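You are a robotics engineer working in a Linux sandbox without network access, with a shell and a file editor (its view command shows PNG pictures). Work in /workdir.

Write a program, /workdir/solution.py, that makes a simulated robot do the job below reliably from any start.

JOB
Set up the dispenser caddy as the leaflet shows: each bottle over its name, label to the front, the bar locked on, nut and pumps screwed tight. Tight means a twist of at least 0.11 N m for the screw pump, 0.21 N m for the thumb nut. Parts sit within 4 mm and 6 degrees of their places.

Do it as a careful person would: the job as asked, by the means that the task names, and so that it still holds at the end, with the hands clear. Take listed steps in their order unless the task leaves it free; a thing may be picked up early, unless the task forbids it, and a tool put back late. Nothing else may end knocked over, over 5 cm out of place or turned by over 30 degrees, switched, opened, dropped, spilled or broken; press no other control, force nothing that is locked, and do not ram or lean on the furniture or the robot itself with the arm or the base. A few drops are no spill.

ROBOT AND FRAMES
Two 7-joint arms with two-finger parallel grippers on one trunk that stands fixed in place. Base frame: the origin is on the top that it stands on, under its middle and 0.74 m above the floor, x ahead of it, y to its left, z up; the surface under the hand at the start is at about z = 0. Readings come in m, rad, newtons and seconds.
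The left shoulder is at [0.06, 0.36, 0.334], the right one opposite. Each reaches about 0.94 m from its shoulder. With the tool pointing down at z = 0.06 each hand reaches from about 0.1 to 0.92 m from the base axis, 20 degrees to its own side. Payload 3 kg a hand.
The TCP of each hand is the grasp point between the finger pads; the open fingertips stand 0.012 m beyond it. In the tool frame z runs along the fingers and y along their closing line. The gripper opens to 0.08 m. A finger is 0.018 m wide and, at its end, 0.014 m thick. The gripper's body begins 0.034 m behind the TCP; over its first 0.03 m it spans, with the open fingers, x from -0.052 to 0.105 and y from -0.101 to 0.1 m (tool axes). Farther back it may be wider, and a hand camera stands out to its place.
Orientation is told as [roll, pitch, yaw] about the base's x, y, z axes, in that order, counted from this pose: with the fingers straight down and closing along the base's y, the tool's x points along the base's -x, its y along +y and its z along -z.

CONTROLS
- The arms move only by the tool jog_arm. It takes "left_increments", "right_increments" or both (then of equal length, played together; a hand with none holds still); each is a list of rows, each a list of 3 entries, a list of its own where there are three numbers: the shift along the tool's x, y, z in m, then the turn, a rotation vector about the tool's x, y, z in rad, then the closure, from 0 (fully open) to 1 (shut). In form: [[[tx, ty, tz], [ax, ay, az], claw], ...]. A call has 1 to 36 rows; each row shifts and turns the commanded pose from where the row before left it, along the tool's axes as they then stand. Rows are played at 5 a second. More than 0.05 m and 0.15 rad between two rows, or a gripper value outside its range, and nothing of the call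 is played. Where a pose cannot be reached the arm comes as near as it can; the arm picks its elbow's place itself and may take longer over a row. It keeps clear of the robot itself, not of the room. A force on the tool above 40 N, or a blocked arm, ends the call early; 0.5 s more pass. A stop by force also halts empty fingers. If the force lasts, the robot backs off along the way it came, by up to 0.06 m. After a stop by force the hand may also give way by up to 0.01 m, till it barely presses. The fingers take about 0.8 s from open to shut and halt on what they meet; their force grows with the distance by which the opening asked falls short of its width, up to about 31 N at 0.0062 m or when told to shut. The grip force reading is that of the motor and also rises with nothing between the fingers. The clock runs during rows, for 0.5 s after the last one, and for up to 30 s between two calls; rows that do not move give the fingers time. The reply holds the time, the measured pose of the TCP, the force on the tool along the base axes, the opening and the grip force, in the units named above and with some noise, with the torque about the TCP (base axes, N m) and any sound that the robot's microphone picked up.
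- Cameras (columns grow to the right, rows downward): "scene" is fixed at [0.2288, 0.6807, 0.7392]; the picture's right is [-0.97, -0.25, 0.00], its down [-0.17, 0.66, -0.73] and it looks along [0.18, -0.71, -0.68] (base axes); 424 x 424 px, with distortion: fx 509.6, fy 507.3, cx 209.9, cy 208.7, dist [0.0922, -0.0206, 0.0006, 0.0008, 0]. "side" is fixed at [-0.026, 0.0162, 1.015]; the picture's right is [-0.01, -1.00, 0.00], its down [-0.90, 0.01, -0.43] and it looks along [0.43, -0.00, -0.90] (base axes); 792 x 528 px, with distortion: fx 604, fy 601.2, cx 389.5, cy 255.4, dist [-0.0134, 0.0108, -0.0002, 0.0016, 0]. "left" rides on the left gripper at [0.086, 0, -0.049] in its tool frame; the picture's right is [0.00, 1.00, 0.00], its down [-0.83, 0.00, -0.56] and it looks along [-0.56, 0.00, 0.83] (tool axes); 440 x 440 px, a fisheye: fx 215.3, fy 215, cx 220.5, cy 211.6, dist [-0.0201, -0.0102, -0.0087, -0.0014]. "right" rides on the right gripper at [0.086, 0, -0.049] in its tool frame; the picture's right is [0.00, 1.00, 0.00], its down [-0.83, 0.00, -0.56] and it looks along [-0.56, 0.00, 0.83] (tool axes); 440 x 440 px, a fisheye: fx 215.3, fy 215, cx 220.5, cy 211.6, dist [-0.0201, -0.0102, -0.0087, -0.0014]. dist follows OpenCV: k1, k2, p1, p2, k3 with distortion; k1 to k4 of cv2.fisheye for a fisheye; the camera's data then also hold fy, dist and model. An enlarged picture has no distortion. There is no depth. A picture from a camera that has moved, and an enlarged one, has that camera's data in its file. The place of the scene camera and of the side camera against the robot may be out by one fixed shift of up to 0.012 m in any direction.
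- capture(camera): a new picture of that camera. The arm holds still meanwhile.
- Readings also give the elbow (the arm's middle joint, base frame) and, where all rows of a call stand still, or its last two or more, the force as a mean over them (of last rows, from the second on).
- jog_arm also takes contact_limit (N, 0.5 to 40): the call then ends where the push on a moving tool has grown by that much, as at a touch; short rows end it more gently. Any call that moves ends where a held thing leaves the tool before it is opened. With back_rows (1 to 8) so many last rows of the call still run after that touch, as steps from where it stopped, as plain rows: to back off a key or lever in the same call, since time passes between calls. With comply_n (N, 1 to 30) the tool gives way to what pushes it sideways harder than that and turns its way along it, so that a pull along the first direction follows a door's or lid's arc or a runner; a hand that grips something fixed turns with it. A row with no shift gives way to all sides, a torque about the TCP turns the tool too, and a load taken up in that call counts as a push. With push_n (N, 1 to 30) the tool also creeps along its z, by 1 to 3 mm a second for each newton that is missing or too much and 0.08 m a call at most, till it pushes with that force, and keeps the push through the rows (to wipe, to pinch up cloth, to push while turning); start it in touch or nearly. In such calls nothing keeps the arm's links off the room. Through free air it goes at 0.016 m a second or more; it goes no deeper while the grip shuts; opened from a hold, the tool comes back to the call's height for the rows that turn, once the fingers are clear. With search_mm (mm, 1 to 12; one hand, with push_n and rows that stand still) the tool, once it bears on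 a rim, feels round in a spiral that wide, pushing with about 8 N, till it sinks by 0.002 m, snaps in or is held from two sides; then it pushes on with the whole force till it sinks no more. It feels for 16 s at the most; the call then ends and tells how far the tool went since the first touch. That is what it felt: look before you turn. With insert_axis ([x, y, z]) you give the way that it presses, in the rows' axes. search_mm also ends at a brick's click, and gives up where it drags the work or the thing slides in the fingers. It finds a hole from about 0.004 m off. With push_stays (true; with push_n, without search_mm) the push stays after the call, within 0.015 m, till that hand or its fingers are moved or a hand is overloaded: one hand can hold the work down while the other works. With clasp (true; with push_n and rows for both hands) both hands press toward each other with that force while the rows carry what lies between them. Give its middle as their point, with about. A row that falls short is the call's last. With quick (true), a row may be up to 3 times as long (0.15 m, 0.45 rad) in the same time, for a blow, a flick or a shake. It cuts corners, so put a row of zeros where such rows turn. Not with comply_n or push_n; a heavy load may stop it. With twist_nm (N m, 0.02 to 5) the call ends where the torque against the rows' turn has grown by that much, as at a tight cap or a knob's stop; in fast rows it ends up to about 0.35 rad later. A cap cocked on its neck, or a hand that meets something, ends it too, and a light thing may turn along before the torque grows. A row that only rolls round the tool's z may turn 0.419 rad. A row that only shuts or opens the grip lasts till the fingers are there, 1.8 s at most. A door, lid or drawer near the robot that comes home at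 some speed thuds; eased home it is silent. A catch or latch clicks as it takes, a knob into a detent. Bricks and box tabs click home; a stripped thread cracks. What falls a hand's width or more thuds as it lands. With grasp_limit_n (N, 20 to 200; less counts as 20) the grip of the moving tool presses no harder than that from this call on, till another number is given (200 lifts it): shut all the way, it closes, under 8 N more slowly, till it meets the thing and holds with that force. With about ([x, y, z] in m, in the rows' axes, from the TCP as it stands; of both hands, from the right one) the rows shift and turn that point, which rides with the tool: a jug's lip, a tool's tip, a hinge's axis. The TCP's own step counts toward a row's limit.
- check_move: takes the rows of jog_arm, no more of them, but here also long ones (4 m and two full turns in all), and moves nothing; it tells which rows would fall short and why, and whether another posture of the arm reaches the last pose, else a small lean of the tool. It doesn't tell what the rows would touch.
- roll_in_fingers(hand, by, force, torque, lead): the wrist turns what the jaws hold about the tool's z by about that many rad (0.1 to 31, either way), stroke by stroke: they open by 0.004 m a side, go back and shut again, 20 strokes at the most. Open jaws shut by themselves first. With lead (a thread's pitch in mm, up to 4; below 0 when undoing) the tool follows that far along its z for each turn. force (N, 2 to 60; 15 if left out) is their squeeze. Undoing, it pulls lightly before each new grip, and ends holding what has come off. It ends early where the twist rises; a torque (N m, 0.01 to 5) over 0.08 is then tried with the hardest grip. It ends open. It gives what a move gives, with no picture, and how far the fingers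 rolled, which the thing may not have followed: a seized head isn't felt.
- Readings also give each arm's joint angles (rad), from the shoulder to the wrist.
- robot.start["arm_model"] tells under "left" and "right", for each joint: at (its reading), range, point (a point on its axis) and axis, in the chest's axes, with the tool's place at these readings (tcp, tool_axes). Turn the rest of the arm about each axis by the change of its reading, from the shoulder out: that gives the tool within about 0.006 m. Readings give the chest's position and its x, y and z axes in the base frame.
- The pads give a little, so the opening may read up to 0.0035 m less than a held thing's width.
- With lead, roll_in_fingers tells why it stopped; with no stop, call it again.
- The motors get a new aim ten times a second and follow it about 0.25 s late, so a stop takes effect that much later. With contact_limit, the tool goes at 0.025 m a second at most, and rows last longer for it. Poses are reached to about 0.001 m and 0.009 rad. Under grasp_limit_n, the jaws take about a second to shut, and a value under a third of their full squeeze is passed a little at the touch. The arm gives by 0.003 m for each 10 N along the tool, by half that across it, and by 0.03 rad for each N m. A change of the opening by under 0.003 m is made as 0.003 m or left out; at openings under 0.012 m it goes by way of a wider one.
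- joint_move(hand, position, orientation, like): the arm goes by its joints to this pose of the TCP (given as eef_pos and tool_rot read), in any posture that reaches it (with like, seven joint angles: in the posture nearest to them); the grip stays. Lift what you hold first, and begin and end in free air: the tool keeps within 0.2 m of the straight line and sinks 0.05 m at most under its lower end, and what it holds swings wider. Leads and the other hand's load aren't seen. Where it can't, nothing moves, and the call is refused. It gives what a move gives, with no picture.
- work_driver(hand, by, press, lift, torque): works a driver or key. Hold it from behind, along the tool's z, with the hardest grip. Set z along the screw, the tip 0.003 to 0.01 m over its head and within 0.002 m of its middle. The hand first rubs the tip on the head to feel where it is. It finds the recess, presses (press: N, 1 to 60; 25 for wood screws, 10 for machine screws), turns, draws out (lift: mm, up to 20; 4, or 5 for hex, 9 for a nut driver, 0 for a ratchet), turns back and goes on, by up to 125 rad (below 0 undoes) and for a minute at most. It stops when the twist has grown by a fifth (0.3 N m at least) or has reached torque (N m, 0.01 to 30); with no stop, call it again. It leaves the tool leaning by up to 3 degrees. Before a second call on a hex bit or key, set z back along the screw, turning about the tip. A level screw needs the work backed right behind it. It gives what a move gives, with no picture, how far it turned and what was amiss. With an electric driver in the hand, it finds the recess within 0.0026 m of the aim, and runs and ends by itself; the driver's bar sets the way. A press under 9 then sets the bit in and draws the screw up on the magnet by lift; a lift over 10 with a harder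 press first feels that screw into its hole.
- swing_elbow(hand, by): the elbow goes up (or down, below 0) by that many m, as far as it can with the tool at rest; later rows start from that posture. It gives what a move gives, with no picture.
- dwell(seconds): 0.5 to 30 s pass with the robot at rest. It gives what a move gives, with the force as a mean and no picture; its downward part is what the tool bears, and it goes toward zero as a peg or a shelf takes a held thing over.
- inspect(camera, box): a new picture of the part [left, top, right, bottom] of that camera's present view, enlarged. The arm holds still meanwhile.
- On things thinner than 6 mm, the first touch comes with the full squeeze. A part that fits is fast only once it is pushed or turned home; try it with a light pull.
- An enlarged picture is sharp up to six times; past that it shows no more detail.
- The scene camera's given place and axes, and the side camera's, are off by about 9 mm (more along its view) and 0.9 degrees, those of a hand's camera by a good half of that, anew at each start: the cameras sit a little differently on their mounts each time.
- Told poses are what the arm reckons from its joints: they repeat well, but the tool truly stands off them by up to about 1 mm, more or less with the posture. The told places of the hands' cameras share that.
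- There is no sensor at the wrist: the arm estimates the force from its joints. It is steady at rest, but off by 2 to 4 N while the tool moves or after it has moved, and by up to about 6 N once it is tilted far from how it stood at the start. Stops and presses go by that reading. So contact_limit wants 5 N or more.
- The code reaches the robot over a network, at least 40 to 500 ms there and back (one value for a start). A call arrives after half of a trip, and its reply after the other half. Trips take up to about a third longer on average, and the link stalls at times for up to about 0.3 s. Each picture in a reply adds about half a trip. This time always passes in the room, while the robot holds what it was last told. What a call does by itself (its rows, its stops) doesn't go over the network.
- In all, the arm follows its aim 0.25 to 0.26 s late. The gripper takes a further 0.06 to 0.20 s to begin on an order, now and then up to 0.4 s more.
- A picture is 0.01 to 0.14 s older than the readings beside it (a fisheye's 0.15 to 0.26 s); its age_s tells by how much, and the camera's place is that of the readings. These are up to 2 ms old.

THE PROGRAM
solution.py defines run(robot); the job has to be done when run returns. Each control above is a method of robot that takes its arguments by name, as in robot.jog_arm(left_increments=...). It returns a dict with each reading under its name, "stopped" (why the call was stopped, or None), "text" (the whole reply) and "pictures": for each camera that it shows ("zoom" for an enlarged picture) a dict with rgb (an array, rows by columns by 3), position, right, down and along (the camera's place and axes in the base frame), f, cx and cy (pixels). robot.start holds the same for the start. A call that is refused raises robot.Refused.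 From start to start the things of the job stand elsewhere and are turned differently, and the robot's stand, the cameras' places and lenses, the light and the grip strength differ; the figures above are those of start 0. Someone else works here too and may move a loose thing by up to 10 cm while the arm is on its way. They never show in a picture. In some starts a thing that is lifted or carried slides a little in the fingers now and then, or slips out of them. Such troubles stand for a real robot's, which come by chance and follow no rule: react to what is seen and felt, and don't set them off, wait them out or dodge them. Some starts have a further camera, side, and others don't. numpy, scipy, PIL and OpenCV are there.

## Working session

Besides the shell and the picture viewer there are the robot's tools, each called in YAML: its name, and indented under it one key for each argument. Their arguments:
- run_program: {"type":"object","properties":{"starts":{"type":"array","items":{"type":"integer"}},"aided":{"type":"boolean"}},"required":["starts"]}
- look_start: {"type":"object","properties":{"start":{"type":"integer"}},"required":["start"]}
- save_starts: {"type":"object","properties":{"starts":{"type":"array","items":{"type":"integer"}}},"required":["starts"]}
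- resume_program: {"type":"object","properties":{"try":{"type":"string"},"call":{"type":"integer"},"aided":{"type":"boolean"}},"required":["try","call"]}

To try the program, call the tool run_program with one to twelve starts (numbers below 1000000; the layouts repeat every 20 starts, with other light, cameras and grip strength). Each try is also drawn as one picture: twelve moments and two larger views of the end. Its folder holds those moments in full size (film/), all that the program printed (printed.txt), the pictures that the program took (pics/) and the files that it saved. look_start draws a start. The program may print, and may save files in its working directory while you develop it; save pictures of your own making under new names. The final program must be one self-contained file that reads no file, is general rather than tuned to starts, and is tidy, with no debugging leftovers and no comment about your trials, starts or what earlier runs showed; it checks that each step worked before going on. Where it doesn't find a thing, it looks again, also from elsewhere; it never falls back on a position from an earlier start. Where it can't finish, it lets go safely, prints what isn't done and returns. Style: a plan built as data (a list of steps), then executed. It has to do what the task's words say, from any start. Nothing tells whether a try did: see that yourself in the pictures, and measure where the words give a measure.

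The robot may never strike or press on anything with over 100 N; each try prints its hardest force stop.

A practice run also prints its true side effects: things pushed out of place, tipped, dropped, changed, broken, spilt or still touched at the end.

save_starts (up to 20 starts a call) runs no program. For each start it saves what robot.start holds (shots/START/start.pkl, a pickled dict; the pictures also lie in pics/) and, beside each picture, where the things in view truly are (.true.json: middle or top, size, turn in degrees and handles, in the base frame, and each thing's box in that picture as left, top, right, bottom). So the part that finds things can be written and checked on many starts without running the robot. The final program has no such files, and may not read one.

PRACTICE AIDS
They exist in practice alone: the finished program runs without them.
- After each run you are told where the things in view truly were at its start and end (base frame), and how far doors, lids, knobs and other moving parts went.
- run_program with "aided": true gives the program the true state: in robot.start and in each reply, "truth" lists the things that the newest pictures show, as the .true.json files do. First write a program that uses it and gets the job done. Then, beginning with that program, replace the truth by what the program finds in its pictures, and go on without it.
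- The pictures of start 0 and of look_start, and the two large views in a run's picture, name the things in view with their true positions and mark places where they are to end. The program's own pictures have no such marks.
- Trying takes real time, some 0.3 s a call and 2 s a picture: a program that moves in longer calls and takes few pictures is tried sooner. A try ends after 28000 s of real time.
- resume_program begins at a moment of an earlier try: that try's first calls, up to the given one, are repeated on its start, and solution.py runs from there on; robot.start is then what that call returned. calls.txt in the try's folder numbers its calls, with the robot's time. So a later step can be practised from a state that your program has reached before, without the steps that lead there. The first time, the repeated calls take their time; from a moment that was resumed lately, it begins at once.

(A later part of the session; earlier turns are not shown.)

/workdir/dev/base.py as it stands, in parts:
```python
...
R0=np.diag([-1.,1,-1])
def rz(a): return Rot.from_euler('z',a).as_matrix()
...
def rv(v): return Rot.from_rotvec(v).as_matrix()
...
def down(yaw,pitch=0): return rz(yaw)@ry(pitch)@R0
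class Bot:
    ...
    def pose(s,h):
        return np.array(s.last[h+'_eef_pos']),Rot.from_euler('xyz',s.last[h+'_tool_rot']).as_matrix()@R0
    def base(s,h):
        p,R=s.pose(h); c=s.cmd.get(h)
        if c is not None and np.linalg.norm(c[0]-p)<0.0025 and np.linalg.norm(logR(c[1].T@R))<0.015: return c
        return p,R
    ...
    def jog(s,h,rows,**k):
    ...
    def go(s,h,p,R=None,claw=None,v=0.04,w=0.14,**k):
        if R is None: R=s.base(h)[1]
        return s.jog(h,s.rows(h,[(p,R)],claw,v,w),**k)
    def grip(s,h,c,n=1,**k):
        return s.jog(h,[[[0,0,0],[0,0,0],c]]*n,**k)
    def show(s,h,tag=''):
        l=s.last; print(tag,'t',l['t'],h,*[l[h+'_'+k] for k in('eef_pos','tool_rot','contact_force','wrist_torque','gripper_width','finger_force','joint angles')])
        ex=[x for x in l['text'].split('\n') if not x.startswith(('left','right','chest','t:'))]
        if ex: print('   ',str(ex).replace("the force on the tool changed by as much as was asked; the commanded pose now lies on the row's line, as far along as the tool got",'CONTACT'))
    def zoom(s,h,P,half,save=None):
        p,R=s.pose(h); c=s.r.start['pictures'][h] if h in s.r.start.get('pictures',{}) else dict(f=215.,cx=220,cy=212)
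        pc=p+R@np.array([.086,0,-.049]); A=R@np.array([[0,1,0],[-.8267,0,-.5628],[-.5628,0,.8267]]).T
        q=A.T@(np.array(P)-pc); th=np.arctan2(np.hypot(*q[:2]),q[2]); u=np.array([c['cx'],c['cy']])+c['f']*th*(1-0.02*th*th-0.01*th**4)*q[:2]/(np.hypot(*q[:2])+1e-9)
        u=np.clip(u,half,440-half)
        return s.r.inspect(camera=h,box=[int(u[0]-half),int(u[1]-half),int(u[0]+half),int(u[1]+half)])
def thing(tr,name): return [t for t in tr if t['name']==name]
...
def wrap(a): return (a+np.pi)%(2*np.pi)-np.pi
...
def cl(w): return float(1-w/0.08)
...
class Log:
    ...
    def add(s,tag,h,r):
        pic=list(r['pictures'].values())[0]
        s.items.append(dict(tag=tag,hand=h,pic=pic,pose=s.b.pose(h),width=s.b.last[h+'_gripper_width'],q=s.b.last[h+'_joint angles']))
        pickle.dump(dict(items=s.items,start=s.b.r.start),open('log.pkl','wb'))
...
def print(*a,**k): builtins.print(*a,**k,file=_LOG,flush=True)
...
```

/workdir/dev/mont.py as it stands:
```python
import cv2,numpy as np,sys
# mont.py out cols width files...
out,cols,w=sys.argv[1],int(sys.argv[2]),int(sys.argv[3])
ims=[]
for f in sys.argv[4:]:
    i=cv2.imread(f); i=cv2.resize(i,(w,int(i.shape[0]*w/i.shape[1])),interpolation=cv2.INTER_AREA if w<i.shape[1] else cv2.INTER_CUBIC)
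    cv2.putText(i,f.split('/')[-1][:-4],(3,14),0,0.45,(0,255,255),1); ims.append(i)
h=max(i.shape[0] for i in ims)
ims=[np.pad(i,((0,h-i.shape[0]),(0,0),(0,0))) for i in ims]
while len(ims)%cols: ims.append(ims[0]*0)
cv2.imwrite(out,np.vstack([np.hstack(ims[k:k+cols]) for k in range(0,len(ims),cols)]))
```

```bash
cd /workdir
cat > solution.py <<'EOF'
import sys,os; sys.path.insert(0,'/workdir/dev')
from base import *
def run(robot):
    b=Bot(robot); lg=Log(b); h='right'
    def tp():
        r=robot.capture(camera='right'); t=[t for t in thing(r['truth'],'screw pump') if t['centre'][1]>0.03][0]; c=thing(r['truth'],'dispenser caddy'); w=thing(r['truth'],'conditioner bottle')
        l=b.last; print(l['t'],l[h+'_eef_pos'],round(l[h+'_tool_rot'][2],2),l[h+'_contact_force'],l[h+'_wrist_torque'],l[h+'_gripper_width'],l[h+'_joint angles'][6],'|',t['yaw'],t['tilt'],t['foot_top_z'],c and c[0]['yaw'],w and w[0]['yaw'],(l['stopped'] or '')[:20],[x for x in l['text'].split('\n') if 'sound' in x or 'heard' in x])
        return t['yaw']
    def turn(a,n):
        y0=None
        for k in range(n):
            b.jog(h,[[[0,0,0.003*a/n/6.283/2],[0,0,a/n/2],1]]*2); y=tp()
            if y0 is not None and abs(wrap(np.radians(y-y0)))<0.4: return True
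            y0=y
    def back(a):
        b.grip(h,cl(0.05)); p,R=b.base(h); b.go(h,p+Z*0.045); 
        b.jog(h,[[[0,0,0],[0,0,-a/14],cl(0.05)]]*14); b.go(h,p,v=0.01,contact_limit=8); b.grip(h,1); print('regrip'); tp()
    q=np.array([0.3837,0.0658,0]); p=np.array([0.412,-0.2755,0]); y=np.radians(12)
    while True:
        b.go(h,b.pose(h)[0]*[1,1,0]+Z*0.2,claw=cl(0.05))
        b.go(h,p+Z*0.2,down(y)); b.go(h,p+Z*0.11,v=0.02); b.grip(h,1); b.go(h,p+Z*0.27,v=0.02); b.show(h,'lift')
        if b.last[h+'_gripper_width']>0.02: break
    b.go(h,q+Z*0.27,down(2.26),v=0.02); b.go(h,q+Z*0.15,v=0.01,contact_limit=6); b.go(h,q+Z*0.11,v=0.002,contact_limit=6); tp()
    for k in range(7):
        if turn(3.14,4): break
        back(3.14)
    b.grip(h,cl(0.05)); tp()
    b.last=robot.dwell(seconds=0.5); lg.add('x',h,b.zoom(h,q+Z*.125,130))
EOF
```

```text
(no output)
```

resume_program:
  try: "018_start14"
  call: 236
  aided: true

```text
start 14: the program ran to its end; ended at 506 s after 73 calls; force stops 0; side effects: pd pump1 is still touched; picture: runs/019_start14/film.png
truly, at the start (base frame, m): dispenser caddy middle [0.385, 0.04, 0.059], turned -87.0 degrees; shampoo bottle middle [0.404, 0.334, 0.056], turned 159.0 degrees; conditioner bottle middle [0.312, 0.241, 0.056], turned -94.0 degrees; body wash bottle middle [0.461, 0.234, 0.056], turned 137.0 degrees; locking bar middle [0.246, 0.017, 0.015], turned -105.0 degrees; screw pump middle [0.389, -0.214, 0.076], turned -86.0 degrees; screw pump middle [0.403, -0.277, 0.076], turned -78.0 degrees; screw pump middle [0.443, -0.376, 0.013], turned 108.0 degrees; thumb nut middle [0.261, -0.146, 0.011], turned -90.0 degrees; leaflet middle [0.627, 0.096, 0.133], turned -85.0 degrees; pump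 stand middle [0.412, -0.276, 0.047], turned -78.0 degrees
truly, at the end (base frame, m): dispenser caddy middle [0.388, 0.039, 0.059], turned -88.0 degrees; shampoo bottle middle [0.385, 0.135, 0.064], turned -88.0 degrees; conditioner bottle middle [0.387, 0.065, 0.064], turned -91.0 degrees; body wash bottle middle [0.389, -0.005, 0.064], turned -91.0 degrees; locking bar middle [0.388, 0.036, 0.101], turned -89.0 degrees; screw pump middle [0.38, -0.006, 0.09], turned -87.0 degrees; screw pump middle [0.392, 0.058, 0.09], turned 37.0 degrees; screw pump middle [0.443, -0.376, 0.013], turned 108.0 degrees; thumb nut middle [0.391, -0.073, 0.115], turned -153.0 degrees; bar rest middle [0.245, 0.011, 0.006], turned -105.0 degrees; leaflet middle [0.627, 0.096, 0.133], turned -85.0 degrees; pump stand middle [0.412, -0.276, 0.047], turned -78.0 degrees
```

```bash
cd /workdir && cat runs/019_start14/log.txt; tail -3 runs/019_start14/calls.txt
```

```text
lift 435.4 [0.4116, -0.2762, 0.2698] [-0.002, -0.004, 0.211] [-0.5, 0.1, 0.7] [-0.2, -0.1, -0.09] 0.0295 20.1 q7 0.316
    ["right joints allow a turn about the tool's z of: [2.793, -4.538]"]
447.9 [0.3835, 0.0658, 0.1297] 2.26 [-0.4, 0.4, 1.4] [-0.1, 0.0, 0.04] 0.0295 -1.545 | 40.0 0 [0.036, 0.155] -87.0 -87.0 stopped in row 12 (r []
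448.9 [0.3839, 0.0662, 0.1292] 1.48 [0.7, -0.3, 0.8] [0.0, 0.11, 0.05] 0.0295 -0.826 | -5.0 0 [0.036, 0.155] -87.0 -88.0  []
449.9 [0.3841, 0.0658, 0.1289] 0.7 [-0.9, 0.9, 0.1] [-0.15, -0.03, 0.04] 0.0295 -0.127 | -49.0 0 [0.035, 0.155] -87.0 -88.0  []
451.0 [0.3843, 0.0657, 0.1286] -0.09 [0.3, -2.1, -0.5] [-0.11, 0.12, 0.07] 0.0295 0.569 | -94.0 0 [0.035, 0.154] -87.0 -89.0  []
452.1 [0.3835, 0.0654, 0.1284] -0.88 [-1.8, -1.3, 0.7] [-0.08, 0.03, -0.03] 0.0295 1.269 | -140.0 0 [0.034, 0.154] -87.0 -88.0  []
regrip
461.1 [0.3833, 0.0653, 0.1284] 2.26 [0.1, 0.0, 1.5] [-0.12, 0.07, 0.08] 0.0295 -1.576 | -140.0 0 [0.035, 0.154] -87.0 -88.0  []
462.1 [0.3837, 0.0654, 0.128] 1.48 [-2.3, -1.6, -0.4] [-0.03, 0.15, 0.02] 0.0295 -0.878 | 175.0 0 [0.034, 0.153] -87.0 -87.0  []
463.1 [0.3836, 0.0654, 0.1275] 0.69 [-2.2, -1.1, 2.0] [-0.02, 0.12, 0.12] 0.0295 -0.176 | 130.0 0 [0.034, 0.153] -87.0 -88.0  []
464.1 [0.3836, 0.0656, 0.1271] -0.09 [0.6, 0.9, 1.5] [-0.25, 0.18, -0.02] 0.0295 0.518 | 86.0 1 [0.033, 0.153] -87.0 -88.0  []
465.3 [0.3833, 0.0657, 0.1267] -0.88 [-0.7, -0.3, 0.3] [-0.02, 0.04, 0.03] 0.0295 1.223 | 40.0 0 [0.033, 0.152] -87.0 -88.0  []
regrip
474.8 [0.3836, 0.0655, 0.1259] 2.26 [0.2, 0.4, -0.6] [0.05, 0.03, -0.06] 0.0295 -1.623 | 40.0 0 [0.033, 0.152] -87.0 -88.0  []
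475.8 [0.3835, 0.0652, 0.1256] 1.48 [-1.4, 0.0, 1.1] [-0.14, 0.01, 0.03] 0.0295 -0.92 | -5.0 0 [0.033, 0.152] -87.0 -89.0  []
476.8 [0.3839, 0.0653, 0.1254] 0.69 [-2.2, 0.4, 0.5] [-0.19, -0.02, -0.05] 0.0295 -0.22 | -49.0 1 [0.032, 0.152] -87.0 -89.0  []
477.8 [0.3834, 0.065, 0.125] -0.09 [-1.4, -0.1, 0.0] [-0.15, -0.09, 0.0] 0.0295 0.48 | -94.0 0 [0.032, 0.151] -87.0 -89.0  []
478.9 [0.3837, 0.0652, 0.1247] -0.88 [-2.2, -0.9, 0.1] [-0.17, 0.14, 0.0] 0.0295 1.189 | -140.0 0 [0.032, 0.151] -87.0 -89.0  []
regrip
487.7 [0.3838, 0.0655, 0.1243] 2.26 [-0.9, -0.1, -0.3] [-0.07, -0.09, 0.09] 0.0295 -1.637 | -139.0 0 [0.032, 0.151] -87.0 -89.0  []
488.8 [0.3836, 0.0653, 0.1241] 1.48 [-0.9, -0.7, 0.3] [-0.03, 0.05, 0.08] 0.0295 -0.946 | 176.0 0 [0.031, 0.15] -87.0 -89.0  []
489.8 [0.3834, 0.0655, 0.1238] 0.69 [-2.6, -1.7, 0.5] [-0.13, -0.03, 0.13] 0.0295 -0.246 | 130.0 1 [0.031, 0.15] -87.0 -89.0  []
490.8 [0.3829, 0.0657, 0.1235] -0.09 [-1.9, 0.1, 0.9] [-0.1, -0.06, -0.03] 0.0295 0.452 | 86.0 0 [0.03, 0.15] -87.0 -89.0  []
491.9 [0.3835, 0.0657, 0.1232] -0.88 [-1.8, -0.9, 0.1] [-0.06, -0.01, 0.12] 0.0295 1.161 | 44.0 0 [0.03, 0.149] -87.0 -89.0  []
regrip
500.9 [0.3839, 0.0654, 0.1228] 2.26 [-1.3, 0.2, -0.2] [-0.11, -0.12, 0.0] 0.0294 -1.653 | 44.0 0 [0.03, 0.149] -87.0 -89.0  []
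501.9 [0.3835, 0.0657, 0.1229] 1.48 [-1.0, -1.2, -0.3] [0.04, -0.03, 0.3] 0.0291 -0.962 | 38.0 0 [0.03, 0.149] -87.0 -89.0  []
502.9 [0.3835, 0.0696, 0.1258] 0.7 [2.8, 9.8, 4.5] [-0.17, 0.33, 0.55] 0.0303 -0.274 | 36.0 5 [0.031, 0.154] -88.0 -91.0  []
504.8 [0.384, 0.0699, 0.1257] 0.71 [0.6, -0.8, -1.3] [-0.01, 0.1, 0.02] 0.0503 -0.279 | 37.0 0 [0.03, 0.149] -88.0 -91.0  []
307 504.8 s capture
308 505.9 s dwell
309 505.9 s inspect
```

```bash
cd /workdir
cat dump.py; python3 - <<'EOF'
import json,glob,numpy as np
for s in range(20):
    T={}
    for f in glob.glob(f'/workdir/shots/{s}/pics/*.true.json'):
        d=json.load(open(f)); d=d if isinstance(d,list) else d.get('things',d)
        for t in d: T[(t['name'],tuple(t['centre']))]=t
    o=[]
    for (n,c),t in sorted(T.items()):
        k={'dispenser caddy':'CAD','shampoo bottle':'sh','conditioner bottle':'co','body wash bottle':'bw','locking bar':'BAR','thumb nut':'nut','leaflet':'LF','pump stand':'ST','screw pump':'p'}.get(n)
        if k=='p' and t['tilt']<3: continue
        if k: o.append(f"{k}({c[0]*100:.0f},{c[1]*100:.0f}"+(f",{t['yaw']:.0f}" if k in('CAD','BAR','LF','ST','p') else '')+')')
    print(s,*o)
EOF
```

```text
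import json,glob,pickle,sys
for s in range(20):
    d={}
    for f in glob.glob(f'shots/{s}/pics/*.true.json'):
        for t in json.load(open(f))['things']:
            d[(t['name'],tuple(t['centre']))]=t
    st=pickle.load(open(f'shots/{s}/start.pkl','rb'))
    print('start',s, st['left_eef_pos'],st['right_eef_pos'], st['chest position'] if 'chest position' in st else '', st['pictures']['scene']['position'],st['pictures']['side']['position'])
    for k in sorted(d):
        t=d[k]; print('   ',t['name'],t['centre'],t['size'],t['yaw'],t['tilt'],t['foot_top_z'], {a:b for a,b in t.items() if a not in('name','centre','size','yaw','tilt','foot_top_z','box')} or '')
0 bw(42,26) co(24,28) CAD(43,7,-83) LF(62,3,-91) BAR(30,9,-88) ST(44,-24,-84) p(40,-15,19) p(46,-35,69) sh(42,34) nut(25,-12)
1 bw(37,27) co(20,28) CAD(36,8,-84) LF(61,16,-82) BAR(26,2,-96) ST(42,-21,-114) p(37,-37,-81) sh(23,44) nut(19,-6)
2 bw(33,25) co(16,26) CAD(43,6,-101) LF(64,7,-89) BAR(26,2,-77) ST(38,-21,-86) p(39,-40,-5) sh(24,40) nut(26,-17)
3 bw(37,36) co(23,30) CAD(40,12,-77) LF(62,20,-83) BAR(24,11,-100) ST(42,-21,-85) p(45,-34,-47) sh(29,41) nut(17,-9)
4 bw(34,25) co(26,28) CAD(33,6,-77) LF(52,13,-88) BAR(18,12,-85) ST(38,-20,-76) p(41,-36,-95) sh(22,41) nut(22,-8)
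5 bw(49,32) co(26,30) CAD(41,10,-115) LF(64,8,-93) BAR(22,11,-110) ST(45,-16,-101) p(38,-36,83) sh(43,50) nut(19,-5)
6 bw(38,22) co(25,24) CAD(38,-0,-70) LF(60,6,-93) BAR(18,3,-56) ST(35,-26,-110) p(34,-45,175) sh(16,20) nut(18,-12)
7 bw(22,12) co(12,12) CAD(34,-5,-82) LF(53,-4,-94) BAR(13,-11,-118) ST(26,-36,-90) p(24,-51,-125) sh(27,28) nut(24,-22)
8 bw(39,18) co(31,22) CAD(37,-3,83) LF(60,13,-98) BAR(21,-4,-79) ST(49,-33,-109) p(35,-44,20) sh(36,30) nut(26,-26)
9 bw(27,20) co(18,17) CAD(37,-2,-118) LF(60,2,-92) BAR(17,-7,-61) ST(38,-32,-67) sh(32,29) nut(16,-23)
10 bw(41,31) co(25,36) CAD(36,13,121) LF(59,23,-87) BAR(17,16,-77) ST(35,-14,-69) p(39,-26,66) sh(25,59) nut(21,-2)
11 bw(30,25) co(12,19) CAD(34,3,-114) LF(58,3,-84) BAR(21,5,-94) ST(35,-23,-76) p(38,-37,53) sh(31,39) nut(17,-23)
12 bw(35,30) co(27,25) CAD(42,5,69) LF(62,-1,-93) BAR(25,6,-104) ST(43,-27,-98) sh(39,38) nut(18,-11)
13 bw(29,29) co(21,26) CAD(40,0,-120) LF(62,12,-88) BAR(23,10,-101) ST(50,-25,-91) sh(32,40) nut(30,-22)
14 bw(46,23) co(31,24) CAD(38,4,-87) LF(63,10,-85) BAR(25,2,-105) ST(41,-28,-78) p(44,-38,108) sh(40,33) nut(26,-15)
15 bw(49,19) co(29,26) CAD(38,5,-89) LF(65,9,-91) BAR(21,2,-85) ST(43,-28,-80) p(43,-40,43) sh(30,35) nut(30,-22)
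16 bw(45,23) co(32,28) CAD(38,5,98) LF(60,9,-86) BAR(23,12,-81) ST(41,-28,-63) p(47,-40,-77) sh(27,40) nut(27,-12)
17 bw(38,31) co(22,32) CAD(39,11,-109) LF(63,7,-84) BAR(22,10,-87) ST(38,-22,-99) p(35,-34,14) sh(23,43) nut(27,-9)
18 bw(44,25) co(26,24) CAD(42,2,-105) LF(62,18,-86) BAR(23,1,-82) ST(45,-27,-67) sh(43,36) nut(30,-21)
19 bw(39,19) co(16,20) CAD(35,-2,-111) LF(57,0,-90) BAR(16,-1,-61) ST(35,-32,-75) p(37,-42,63) sh(26,42) nut(21,-26)
```

```bash
cd /workdir && cat > solution.py <<'EOF'
import sys,os,time,re; sys.path.insert(0,'/workdir/dev')
from base import *
BASE={'left':np.array([.06,.36]),'right':np.array([.06,-.36])}
def dec(h,p,R):
    d=p[:2]-BASE[h]; be=np.arctan2(d[1],d[0]); z=R[:,2]; ax=np.cross(-Z,z); n=np.linalg.norm(ax); sw=ax/(n+1e-12)*np.arctan2(n,-z[2])
    U=rv(-sw)@R@R0; tw=np.arctan2(U[1,0],U[0,0])-be; tw=wrap(tw-.785)+.785
    return np.r_[be,np.hypot(*d),p[2],tw,(rz(-be)@sw)[:2]]
def enc(h,v):
    return np.r_[BASE[h]+v[1]*np.array([np.cos(v[0]),np.sin(v[0])]),v[2]], rz(v[0])@rv([v[4],v[5],0])@rz(v[3])@R0
def run(robot):
    b=Bot(robot)
    def way(h,p,R,zs=.25):
        a=dec(h,*b.base(h)); c=dec(h,np.array([p[0],p[1],zs]),R)
        return [enc(h,a+(c-a)*t) for t in np.linspace(0,1,7)[1:]]+[(np.array(p,float),R)]
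    def chk(h,p,R):
        rows=b.rows(h,way(h,p,R),v=1,w=3); t=time.time(); r=robot.check_move(**{h+'_increments':rows}); T.append(time.time()-t)
        x=[l for l in r['text'].split('\n') if 'reach' in l or 'short' in l]; x=' '.join(x); MSG.add(x)
        if 'every row' in x: return 'ok'
        m=re.search(r'row (\d+): ([^;]*);',x); return f"{m.group(1)}:{m.group(2)[-14:]}" if m else x[:60]
    T=[]; MSG=set()
    b.jog('right',b.rows('right',way('right',[.35,-.45,.45],down(0),.45))); b.jog('left',b.rows('left',way('left',[.42,.36,.3],down(0),.3)))
    h='left'
    for be in (-1.2,-.7,0):
      for r in (.14,.18,.22,.26):
        o=[]
        for lean in (0,.3,.55,.8):
          for tw in (0,np.pi):
            p,R=enc(h,[be,r,.085,tw,0,lean]); o.append(chk(h,p,R))
        print(be,r,o)
    b.jog('left',b.rows('left',way('left',[.0,.78,.45],down(1.6),.45))); b.show('left'); print(b.last['left_joint angles'],b.last['left_elbow'])
    b.jog('right',b.rows('right',way('right',[.4,0,.3],down(.7),.3))); h='right'
    for P in ((.16,.26),(.12,.19),(.2,.28),(.12,.12),(.23,.44),(.25,.59),(.13,-.11),(.16,-.01),(.16,-.23),(.17,-.09)):
        o=[]
        for lean in (0,-.4):
          for tw in (-1.57,-.78,0,.78,1.57,3.14):
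            be=np.arctan2(P[1]+.36,P[0]-.06); p,R=enc(h,[be,np.hypot(P[1]+.36,P[0]-.06),.085 if P[1]>0 else .016,tw,0,lean]); o.append(chk(h,p,R))
        print(P,o)
    print(np.mean(T),b.last['t'],robot.dwell(seconds=.5)['t']); open('msg.txt','w').write('\n'.join(MSG))
    b.jog('right',b.rows('right',way('right',[.45,0,.3],down(0,.7),.3))); robot.dwell(seconds=.5); robot.capture(camera='right'); robot.capture(camera='scene')
EOF
```

```text
(no output)
```

run_program:
  starts: [2]
  aided: true

```text
start 2: the program ran to its end; ended at 36 s after 225 calls; force stops 0; side effects: none; picture: runs/020_start2/film.png
truly, at the start (base frame, m): dispenser caddy middle [0.432, 0.065, 0.059], turned -101.0 degrees; shampoo bottle middle [0.244, 0.395, 0.056], turned -9.0 degrees; conditioner bottle middle [0.159, 0.255, 0.056], turned 132.0 degrees; body wash bottle middle [0.332, 0.253, 0.056], turned -97.0 degrees; locking bar middle [0.262, 0.017, 0.015], turned -77.0 degrees; screw pump middle [0.367, -0.148, 0.076], turned -94.0 degrees; screw pump middle [0.372, -0.213, 0.076], turned -86.0 degrees; screw pump middle [0.393, -0.402, 0.011], turned -5.0 degrees; thumb nut middle [0.259, -0.173, 0.011], turned -114.0 degrees; leaflet middle [0.643, 0.074, 0.133], turned -89.0 degrees; pump stand middle [0.381, -0.213, 0.047], turned -86.0 degrees
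truly, at the end (base frame, m): dispenser caddy middle [0.432, 0.065, 0.059], turned -101.0 degrees; shampoo bottle middle [0.244, 0.395, 0.056], turned -9.0 degrees; conditioner bottle middle [0.159, 0.255, 0.056], turned 132.0 degrees; body wash bottle middle [0.332, 0.253, 0.056], turned -97.0 degrees; locking bar middle [0.262, 0.017, 0.015], turned -77.0 degrees; screw pump middle [0.367, -0.148, 0.076], turned -94.0 degrees; screw pump middle [0.372, -0.213, 0.076], turned -86.0 degrees; screw pump middle [0.393, -0.402, 0.011], turned -5.0 degrees; thumb nut middle [0.259, -0.173, 0.011], turned -114.0 degrees; leaflet middle [0.643, 0.074, 0.133], turned -89.0 degrees; pump stand middle [0.381, -0.213, 0.047], turned -86.0 degrees; bar rest middle [0.264, 0.012, 0.006], turned -77.0 degrees
```

```bash
cd /workdir && cat runs/020_start2/log.txt; shuf -n 6 runs/020_start2/msg.txt | cut -c1-600;  python3 dev/mont.py v/a.png 2 600 $(ls runs/020_start2/pics/*.png | tail -2)
```

```text
-1.2 0.14 ["5:e robot's body", "5:e robot's body", "6:e robot's body", '6: the shoulder)', "7:e robot's body", "6:e robot's body", 'ok', 'ok']
-1.2 0.18 ["5:e robot's body", '6: the shoulder)', '7: the shoulder)', '6: the shoulder)', 'ok', '7: the shoulder)', 'ok', "6:e robot's body"]
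-1.2 0.22 ['7: the shoulder)', '6: the shoulder)', 'ok', '7: the shoulder)', 'ok', "6:e robot's body", 'ok', "6:e robot's body"]
-1.2 0.26 ['ok', '6: the shoulder)', 'ok', "6:e robot's body", 'ok', "6:e robot's body", 'ok', "6:e robot's body"]
-0.7 0.14 ["5:e robot's body", "5:e robot's body", "6:e robot's body", '6: the shoulder)', "7:e robot's body", "6:e robot's body", 'ok', 'ok']
-0.7 0.18 ["5:e robot's body", '6: the shoulder)', '7: the shoulder)', '6: the shoulder)', 'ok', '7: the shoulder)', 'ok', "6:e robot's body"]
-0.7 0.22 ['7: the shoulder)', '6: the shoulder)', 'ok', '7: the shoulder)', 'ok', "6:e robot's body", 'ok', "6:e robot's body"]
-0.7 0.26 ['ok', '6: the shoulder)', 'ok', "6:e robot's body", 'ok', "6:e robot's body", 'ok', "6:e robot's body"]
0 0.14 ["4:e robot's body", "4:e robot's body", "6:e robot's body", "6:e robot's body", "7:e robot's body", "6:e robot's body", 'ok', "7:e robot's body"]
0 0.18 ["5:e robot's body", "5:e robot's body", "7:e robot's body", "6:e robot's body", 'ok', "7:e robot's body", 'ok', "7:e robot's body"]
0 0.22 ["6:e robot's body", "6:e robot's body", 'ok', "6:e robot's body", 'ok', '7: the shoulder)', 'ok', 'ok']
0 0.26 ["7:e robot's body", "6:e robot's body", 'ok', '7: the shoulder)', 'ok', '7: the shoulder)', 'ok', '7: the shoulder)']
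 17.2 [-0.0003, 0.7799, 0.4498] [-0.004, 0.003, 1.599] [2.3, 1.1, -1.2] [0.08, 0.23, 0.04] 0.0799 0.1 q7 0.194
    ["left joints allow a turn about the tool's z of: [4.538, -2.094]"]
[-0.876, -0.571, -0.661, 2.192, -0.337, 1.428, 0.194] [-0.0531, 0.3029, 0.6352]
(0.16, 0.26) ['5: the other arm', '5: the other arm', '5: the other arm', '6: the other arm', '6: the other arm', '5: the other arm', '6: the other arm', '5: the other arm', '5: the other arm', '6: the other arm', '6: the other arm', '5: the other arm']
(0.12, 0.19) ['5: the other arm', '5: the other arm', '6: the other arm', '6: the other arm', '6: the other arm', '5: the other arm', '5: the other arm', '5: the other arm', 'ok', 'ok', '6: the other arm', '5: the other arm']
(0.2, 0.28) ['5: the other arm', '5: the other arm', '5: the other arm', '6: the other arm', '6: the other arm', '5: the other arm', '6: the other arm', '5: the other arm', '5: the other arm', '6: the other arm', '6: the other arm', '5: the other arm']
(0.12, 0.12) ['ok', 'ok', 'ok', 'ok', 'ok', 'ok', 'ok', 'ok', 'ok', 'ok', 'ok', 'ok']
(0.23, 0.44) ['6: the other arm', '6: the other arm', '6: the other arm', '6: the other arm', '6: the other arm', '6: the other arm', '6: the other arm', '6: the other arm', '6: the other arm', '5: the other arm', '6: the other arm', '6: the other arm']
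(0.25, 0.59) ['4:m is stretched', '4:m is stretched', '4:m is stretched', '4:m is stretched', '4:m is stretched', '4:m is stretched', '5:m is stretched', '5:m is stretched', '5:m is stretched', '5:m is stretched', '5:m is stretched', '5:m is stretched']
(0.13, -0.11) ['ok', 'ok', 'ok', 'ok', 'ok', "7:e robot's body", '6: the shoulder)', '6: the shoulder)', '6: the shoulder)', '6: the shoulder)', '6: the shoulder)', '6: the shoulder)']
(0.16, -0.01) ['ok', 'ok', 'ok', 'ok', 'ok', 'ok', "7:e robot's body", "7:e robot's body", 'ok', "7:e robot's body", 'ok', 'ok']
(0.16, -0.23) ['6: the shoulder)', "6:e robot's body", "6:e robot's body", '6: the shoulder)', "6:e robot's body", '6: the shoulder)', '5: the shoulder)', '5: the shoulder)', '5: the shoulder)', '5: the shoulder)', '5: the shoulder)', "4:e robot's body"]
(0.17, -0.09) ['ok', 'ok', 'ok', 'ok', 'ok', '7: the shoulder)', '6: the shoulder)', '6: the shoulder)', '6: the shoulder)', '6: the shoulder)', '6: the shoulder)', "6:e robot's body"]
0.20871503706331607 21.2 31.5
right hand would fall short: row 5, 6, 7 (row 5: the arm would meet the other arm; short by 0.022 m and 0.07 rad; no clear posture reaches the last pose from here)
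left hand would fall short: row 6, 7 (row 6: the arm would meet the robot's body; short by 0.008 m and 0.07 rad; another posture of the arm reaches the last pose)
right hand would fall short: row 6, 7 (row 6: the arm would meet the other arm; short by 0.063 m and 0.454 rad; no clear posture reaches the last pose from here)
right hand would fall short: row 6, 7 (row 6: the arm would meet the other arm; short by 0.055 m and 0.209 rad; no clear posture reaches the last pose from here; it does with the tool turned by [0.035, 0.244, 0.105] rad about the base axes)
right hand would fall short: row 5, 6, 7 (row 5: the arm would meet the other arm; short by 0.045 m and 0.0 rad; no clear posture reaches the last pose from here)
left hand would fall short: row 6, 7 (row 6: the arm would meet the robot's body; short by 0.043 m and 0.175 rad; no clear posture reaches the last pose from here; it does with the tool turned by [0.244, 0.087, 0.0] rad about the base axes)
```

View /workdir/v/a.png

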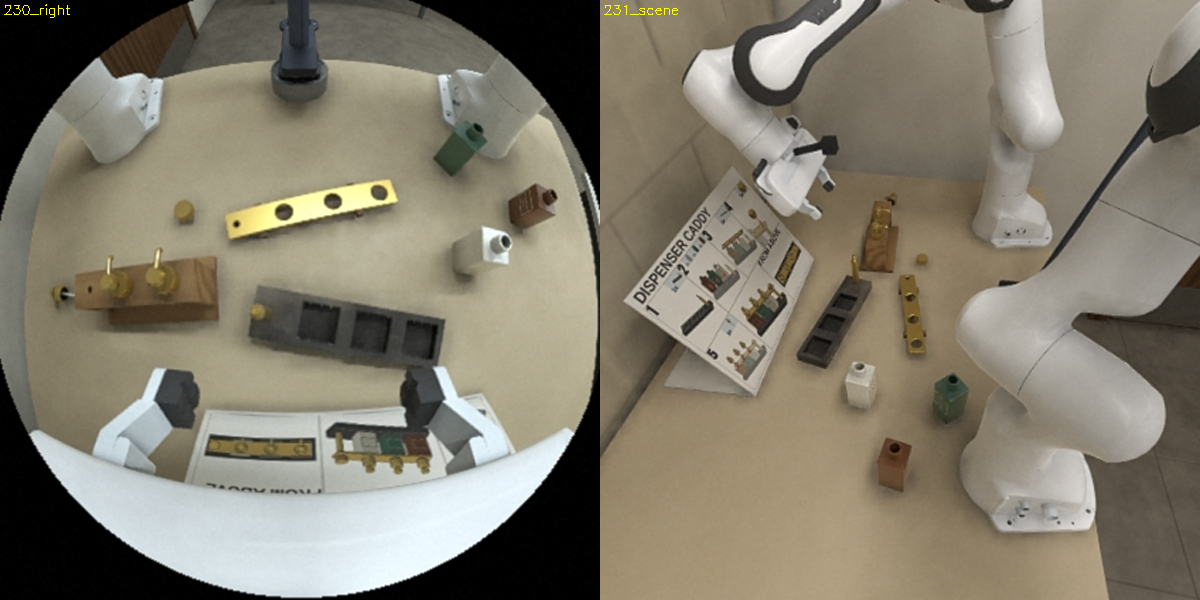

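```bash
cd /workdir
cat > solution.py <<'EOF'
import sys,os; sys.path.insert(0,'/workdir/dev')
from base import *
def run(robot):
    b=Bot(robot); lg=Log(b); h='right'
    def tp(tag=''):
        r=robot.capture(camera='right'); t=[t for t in thing(r['truth'],'screw pump') if t['centre'][1]>0.03][0]; c=thing(r['truth'],'dispenser caddy'); w=thing(r['truth'],'conditioner bottle')
        l=b.last; print(tag,l['t'],l[h+'_eef_pos'],round(l[h+'_tool_rot'][2],2),l[h+'_contact_force'],l[h+'_wrist_torque'],l[h+'_gripper_width'],l[h+'_finger_force'],l[h+'_joint angles'][6],'|',t['yaw'],t['tilt'],t['foot_top_z'],c and c[0]['yaw'],w and w[0]['yaw'],(l['stopped'] or '')[:70],[x for x in l['text'].split('\n') if 'sound' in x or 'heard' in x])
        return t['yaw']
    def turn(a,n,**k):
        b.jog(h,[[[0,0,0.003*a/n/6.283],[0,0,a/n],1]]*n,**k); tp('turn')
    def back(a):
        b.grip(h,cl(0.05)); p,R=b.base(h); b.go(h,p+Z*0.045); 
        b.jog(h,[[[0,0,0],[0,0,-a/14],cl(0.05)]]*14); b.go(h,p,v=0.01,contact_limit=8); b.grip(h,1); tp('regrip')
    q=np.array([0.3837,0.0658,0]); p=np.array([0.412,-0.2755,0]); y=np.radians(12)
    while True:
        b.go(h,b.pose(h)[0]*[1,1,0]+Z*0.2,claw=cl(0.05))
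        b.go(h,p+Z*0.2,down(y)); b.go(h,p+Z*0.11,v=0.02); b.grip(h,1); b.go(h,p+Z*0.27,v=0.02); b.show(h,'lift')
        if b.last[h+'_gripper_width']>0.02: break
    b.go(h,q+Z*0.27,down(1.5),v=0.02); b.go(h,q+Z*0.15,v=0.01,contact_limit=6); b.go(h,q+Z*0.136,v=0.002,contact_limit=6); tp('above')
    b.grip(h,cl(0.05)); b.last=robot.dwell(seconds=1); tp('dropped 6mm')
    b.go(h,q+Z*0.131,v=.003); b.grip(h,1); tp('regrip')
    b.go(h,q+Z*0.145,v=.003,contact_limit=8); tp('lifted')
    b.go(h,q+Z*0.11,v=0.002,contact_limit=6); tp('on')
    b.jog(h,[[[0,0,0],[0,0,-.25],1]]*4); tp('ccw 1')
    for k in range(3):
        turn(3.14,10); back(3.14)
    turn(2.6,10)
    for k in range(5): turn(.3,2,twist_nm=.25)
EOF
```

```text
(no output)
```

resume_program:
  try: "018_start14"
  call: 236
  aided: true

```text
start 14: the program ran to its end; ended at 498 s after 57 calls; force stops 0; side effects: pd pump1 is still touched; picture: runs/021_start14/film.png
truly, at the start (base frame, m): dispenser caddy middle [0.385, 0.04, 0.059], turned -87.0 degrees; shampoo bottle middle [0.404, 0.334, 0.056], turned 159.0 degrees; conditioner bottle middle [0.312, 0.241, 0.056], turned -94.0 degrees; body wash bottle middle [0.461, 0.234, 0.056], turned 137.0 degrees; locking bar middle [0.246, 0.017, 0.015], turned -105.0 degrees; screw pump middle [0.389, -0.214, 0.076], turned -86.0 degrees; screw pump middle [0.403, -0.277, 0.076], turned -78.0 degrees; screw pump middle [0.443, -0.376, 0.013], turned 108.0 degrees; thumb nut middle [0.261, -0.146, 0.011], turned -90.0 degrees; leaflet middle [0.627, 0.096, 0.133], turned -85.0 degrees; pump stand middle [0.412, -0.276, 0.047], turned -78.0 degrees
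truly, at the end (base frame, m): dispenser caddy middle [0.385, 0.04, 0.059], turned -87.0 degrees; shampoo bottle middle [0.379, 0.136, 0.064], turned -87.0 degrees; conditioner bottle middle [0.384, 0.066, 0.064], turned -88.0 degrees; body wash bottle middle [0.387, -0.004, 0.064], turned -89.0 degrees; locking bar middle [0.385, 0.037, 0.101], turned -87.0 degrees; screw pump middle [0.378, -0.005, 0.09], turned -86.0 degrees; screw pump middle [0.383, 0.057, 0.09], turned -4.0 degrees; screw pump middle [0.443, -0.376, 0.013], turned 108.0 degrees; thumb nut middle [0.391, -0.072, 0.115], turned -152.0 degrees; bar rest middle [0.245, 0.011, 0.006], turned -105.0 degrees; leaflet middle [0.627, 0.096, 0.133], turned -85.0 degrees; pump stand middle [0.412, -0.276, 0.047], turned -78.0 degrees
```

```bash
cd /workdir && cat runs/021_start14/log.txt
```

```text
lift 433.9 [0.4123, -0.2759, 0.2703] [-0.002, -0.003, 0.209] [0.6, 0.9, -0.3] [-0.26, 0.07, -0.02] 0.0295 20.1 q7 0.323
    ["right joints allow a turn about the tool's z of: [2.793, -4.538]"]
above 445.4 [0.384, 0.0655, 0.1366] 1.5 [0.1, 0.9, 0.3] [-0.06, 0.02, 0.05] 0.0295 20.2 -0.728 | -4.0 0 [0.043, 0.163] -87.0 -87.0  []
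dropped 6mm 448.1 [0.3841, 0.0655, 0.1366] 1.5 [0.4, 0.3, 0.3] [-0.12, 0.16, 0.01] 0.0504 0.1 -0.733 | -3.0 0 [0.036, 0.155] -87.0 -87.0  []
regrip 450.3 [0.3841, 0.0655, 0.1315] 1.5 [0.3, -0.4, 0.4] [0.03, 0.07, 0.04] 0.0294 20.0 -0.738 | -3.0 1 [0.036, 0.155] -87.0 -87.0  []
lifted 451.5 [0.3837, 0.0651, 0.1315] 1.5 [-0.6, -0.5, -0.4] [0.08, -0.02, 0.04] 0.0294 20.5 -0.737 | -3.0 0 [0.036, 0.155] -87.0 -87.0 stopped in row 3 (right hand): the force on the tool changed by as muc []
on 452.8 [0.3841, 0.0657, 0.1316] 1.5 [-1.3, -1.1, 0.2] [-0.02, 0.05, 0.01] 0.0294 20.0 -0.737 | -3.0 0 [0.036, 0.155] -87.0 -87.0 stopped in row 3 (right hand): the force on the tool changed by as muc []
ccw 1 454.2 [0.384, 0.0656, 0.1315] 2.49 [-2.5, -0.2, -0.3] [-0.11, -0.07, -0.16] 0.0293 19.8 -1.653 | 3.0 0 [0.036, 0.155] -87.0 -85.0  []
turn 456.9 [0.3839, 0.0662, 0.1299] -0.65 [-3.6, 0.1, 1.5] [-0.07, -0.03, 0.01] 0.0291 20.1 1.236 | -177.0 1 [0.035, 0.154] -87.0 -87.0  []
regrip 465.9 [0.3841, 0.0656, 0.1302] 2.5 [0.3, 0.5, 1.9] [0.03, 0.03, -0.04] 0.0291 20.3 -1.726 | -177.0 0 [0.035, 0.154] -87.0 -87.0  []
turn 468.5 [0.3836, 0.0659, 0.129] -0.65 [-5.2, 0.1, -0.8] [-0.21, -0.11, -0.03] 0.0291 19.8 1.127 | 3.0 1 [0.033, 0.153] -87.0 -87.0  []
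regrip 477.3 [0.3836, 0.0654, 0.1297] 2.5 [-1.4, 0.3, 0.8] [-0.13, -0.05, 0.06] 0.029 19.9 -1.775 | 3.0 0 [0.033, 0.152] -87.0 -87.0  []
turn 480.1 [0.3837, 0.0652, 0.1284] -0.64 [-0.5, -0.7, -0.5] [-0.05, -0.05, 0.05] 0.029 19.7 1.042 | -176.0 0 [0.032, 0.151] -87.0 -87.0  []
regrip 488.9 [0.3841, 0.0648, 0.128] 2.5 [0.0, 1.0, 0.4] [-0.21, 0.04, 0.08] 0.029 20.2 -1.815 | -176.0 0 [0.032, 0.151] -87.0 -87.0  []
turn 491.7 [0.3834, 0.0658, 0.1272] -0.11 [-2.8, 0.7, 0.8] [-0.07, 0.09, 0.09] 0.029 20.3 0.508 | 34.0 1 [0.03, 0.15] -87.0 -88.0  []
turn 492.8 [0.3831, 0.0654, 0.1271] -0.4 [-1.4, 1.8, 1.6] [-0.2, 0.01, -0.02] 0.029 19.7 0.771 | 18.0 1 [0.03, 0.15] -87.0 -88.0  []
turn 494.0 [0.3835, 0.0655, 0.127] -0.7 [-2.6, -0.6, -0.4] [-0.26, 0.16, 0.13] 0.029 20.0 1.042 | 3.0 0 [0.03, 0.149] -87.0 -89.0  []
turn 495.0 [0.3836, 0.0654, 0.1269] -0.99 [-1.4, -0.8, 0.5] [-0.16, 0.09, 0.09] 0.0293 19.8 1.307 | -5.0 0 [0.03, 0.149] -87.0 -89.0  []
turn 496.2 [0.3837, 0.0648, 0.1268] -1.27 [-2.3, -0.9, 0.7] [-0.09, -0.22, 0.08] 0.0291 20.4 1.56 | -3.0 0 [0.03, 0.149] -87.0 -88.0 stopped in row 2 (right hand): the torque grew by the amount asked; th []
turn 497.6 [0.3831, 0.0651, 0.1267] -1.54 [-0.7, -1.5, 0.1] [0.01, -0.2, -0.01] 0.0293 19.5 1.817 | -4.0 0 [0.03, 0.149] -87.0 -88.0 stopped in row 2 (right hand): the torque grew by the amount asked; th []
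```

```bash
cd /workdir
sed -n '244,256p' runs/021_start14/calls.txt
cat > solution.py <<'EOF'
import sys,os; sys.path.insert(0,'/workdir/dev')
from base import *
def run(robot):
    b=Bot(robot); lg=Log(b); h='right'
    def tp(tag=''):
        r=robot.capture(camera='right'); t=[t for t in thing(r['truth'],'screw pump') if t['centre'][1]>0.03][0]; c=thing(r['truth'],'dispenser caddy'); w=thing(r['truth'],'conditioner bottle')
        l=b.last; print(tag,l['t'],l[h+'_eef_pos'],round(l[h+'_tool_rot'][2],2),l[h+'_contact_force'],l[h+'_wrist_torque'],l[h+'_gripper_width'],'|',t['yaw'],t['tilt'],t['foot_top_z'],c and c[0]['foot_top_z'],w and w[0]['yaw'],(l['stopped'] or '')[:70],[x for x in l['text'].split('\n') if 'sound' in x or 'heard' in x])
        return t['foot_top_z'][0]>0.0375
    tp()
    for k in range(3):
        b.jog(h,[[[0,0,-.0007],[0,0,0],1]]+[[[0,0,0],[0,0,0],1]]*4)
        if tp('pull'): break
    for k in range(3):
        b.jog(h,[[[0,0,-.0003],[0,0,-.1],1]]+[[[0,0,0],[0,0,0],1]]*3)
        if tp('pull ccw'): break
    for k in range(3):
        b.jog(h,[[[0,0,-.001],[0,0,0],1]]+[[[0,0,0],[0,0,0],1]]*4); tp('pull')
EOF
```

```text
244 445.4 s jog_arm
245 445.4 s capture
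246 446.6 s jog_arm
247 448.1 s dwell
248 448.2 s capture
249 449.2 s jog_arm
250 450.3 s jog_arm
251 450.4 s capture
252 451.5 s jog_arm
253 451.6 s capture
254 452.8 s jog_arm
255 452.9 s capture
256 454.2 s jog_arm
```

resume_program:
  try: "021_start14"
  call: 251
  aided: true

```text
start 14: the program ran to its end; ended at 460 s after 13 calls; force stops 0; side effects: pd pump1 is still touched; picture: runs/022_start14/film.png
truly, at the start (base frame, m): dispenser caddy middle [0.385, 0.04, 0.059], turned -87.0 degrees; shampoo bottle middle [0.404, 0.334, 0.056], turned 159.0 degrees; conditioner bottle middle [0.312, 0.241, 0.056], turned -94.0 degrees; body wash bottle middle [0.461, 0.234, 0.056], turned 137.0 degrees; locking bar middle [0.246, 0.017, 0.015], turned -105.0 degrees; screw pump middle [0.389, -0.214, 0.076], turned -86.0 degrees; screw pump middle [0.403, -0.277, 0.076], turned -78.0 degrees; screw pump middle [0.443, -0.376, 0.013], turned 108.0 degrees; thumb nut middle [0.261, -0.146, 0.011], turned -90.0 degrees; leaflet middle [0.627, 0.096, 0.133], turned -85.0 degrees; pump stand middle [0.412, -0.276, 0.047], turned -78.0 degrees
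truly, at the end (base frame, m): dispenser caddy middle [0.385, 0.04, 0.059], turned -87.0 degrees; shampoo bottle middle [0.379, 0.136, 0.064], turned -87.0 degrees; conditioner bottle middle [0.384, 0.065, 0.064], turned -87.0 degrees; body wash bottle middle [0.387, -0.004, 0.064], turned -89.0 degrees; locking bar middle [0.385, 0.037, 0.101], turned -87.0 degrees; screw pump middle [0.378, -0.005, 0.09], turned -86.0 degrees; screw pump middle [0.386, 0.056, 0.1], turned 8.0 degrees; screw pump middle [0.443, -0.376, 0.013], turned 108.0 degrees; thumb nut middle [0.391, -0.072, 0.115], turned -152.0 degrees; bar rest middle [0.245, 0.011, 0.006], turned -105.0 degrees; leaflet middle [0.627, 0.096, 0.133], turned -85.0 degrees; pump stand middle [0.412, -0.276, 0.047], turned -78.0 degrees
```

```bash
cd /workdir && cat runs/022_start14/log.txt
```

```text
 450.4 [0.3843, 0.0655, 0.1316] 1.5 [0.3, -0.5, 0.3] [0.03, 0.06, 0.04] 0.0293 | 2.0 1 [0.036, 0.155] [0.0, 0.118] -87.0  []
pull 452.0 [0.3843, 0.0657, 0.1328] 1.5 [0.2, -0.8, 0.5] [0.08, -0.03, -0.01] 0.0293 | 2.0 1 [0.037, 0.157] [0.0, 0.118] -87.0  []
pull 453.6 [0.3842, 0.0655, 0.1332] 1.5 [0.3, -0.6, 0.0] [-0.03, 0.07, -0.02] 0.0293 | 2.0 1 [0.038, 0.157] [0.0, 0.118] -87.0  []
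pull ccw 455.1 [0.384, 0.0655, 0.1329] 1.6 [-1.0, -0.1, 0.5] [-0.1, 0.02, -0.02] 0.0293 | 8.0 1 [0.038, 0.157] [0.0, 0.118] -87.0  []
pull 456.7 [0.3839, 0.0656, 0.1339] 1.6 [-1.2, -0.1, 0.3] [-0.15, -0.09, -0.04] 0.0293 | 8.0 1 [0.039, 0.158] [0.0, 0.118] -87.0  []
pull 458.3 [0.3838, 0.0653, 0.1346] 1.6 [-0.9, -0.4, 0.1] [-0.02, -0.03, -0.06] 0.0293 | 8.0 1 [0.039, 0.159] [0.0, 0.118] -87.0  []
pull 459.9 [0.3841, 0.0655, 0.1359] 1.6 [-0.6, -0.3, -0.2] [-0.12, -0.12, -0.14] 0.0293 | 8.0 1 [0.04, 0.16] [0.0, 0.118] -87.0  []
```

```bash
cd /workdir
python3 - <<'EOF'
import pickle,cv2,numpy as np
ims=[]
for r in ('009','010','011','012','013'):
    L=pickle.load(open(f'/workdir/runs/{r}_start14/log.pkl','rb'))
    print(r,[(i['tag'],i['hand'],np.round(i['pose'][0],3).tolist()) for i in L['items']])
L=pickle.load(open('/workdir/runs/009_start14/log.pkl','rb')); print({k:v for k,v in L['items'][0]['pic'].items() if k!='rgb'})
L=pickle.load(open('/workdir/runs/006_start14/log.pkl','rb')); print({k:v for k,v in L['items'][0]['pic'].items() if k!='rgb'})
print([(i['tag'],i['hand']) for i in L['items']])
EOF
```

```text
009 [('bottle', 'left', [0.461, 0.234, 0.151]), ('held', 'left', [0.387, -0.004, 0.12]), ('bottle', 'left', [0.313, 0.241, 0.15]), ('held', 'left', [0.383, 0.066, 0.12]), ('bottle', 'left', [0.404, 0.334, 0.15]), ('held', 'left', [0.379, 0.136, 0.12]), ('bar', 'left', [0.245, 0.011, 0.09])]
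010 [('heldbar', 'left', [0.386, 0.032, 0.13]), ('nut', 'right', [0.261, -0.146, 0.069]), ('heldnut', 'right', [0.391, -0.072, 0.145]), ('onstud', 'right', [0.391, -0.072, 0.13]), ('after', 'right', [0.391, -0.072, 0.13])]
011 [('nut', 'right', [0.261, -0.146, 0.07]), ('heldnut', 'right', [0.39, -0.072, 0.145]), ('onstud', 'right', [0.391, -0.071, 0.13]), ('after', 'right', [0.391, -0.071, 0.13])]
012 [('nut', 'right', [0.261, -0.146, 0.069]), ('heldnut', 'right', [0.39, -0.073, 0.145]), ('onstud', 'right', [0.39, -0.073, 0.131]), ('after', 'right', [0.39, -0.072, 0.128])]
013 [('after', 'right', [0.39, -0.072, 0.119])]
{'position': array([0.3978, 0.2932, 0.2002]), 'right': array([ 0.6816,  0.7317, -0.0038]), 'down': array([ 0.6072, -0.5628,  0.5609]), 'along': array([ 0.4083, -0.3846, -0.8279]), 'f': 492.1, 'cx': 221.3, 'cy': 215.6, 'age_s': 0.2}
{'position': array([0.3478, 0.1302, 0.445 ]), 'right': array([-0.0029,  1.    ,  0.0012]), 'down': array([0.9957, 0.0027, 0.0933]), 'along': array([ 0.0933,  0.0014, -0.9957]), 'f': 215.3, 'cx': 220.5, 'cy': 211.6, 'fy': 215.0, 'dist': array([-0.0201, -0.0102, -0.0087, -0.0014]), 'model': 'fisheye', 'age_s': 0.182}
[('survey', 'left'), ('survey', 'right'), ('survey', 'left'), ('survey', 'right'), ('caddy', 'left'), ('caddy', 'left'), ('caddy', 'left'), ('fingers', 'left'), ('caddy', 'right'), ('caddy', 'right'), ('caddy', 'right'), ('fingers', 'right')]
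```

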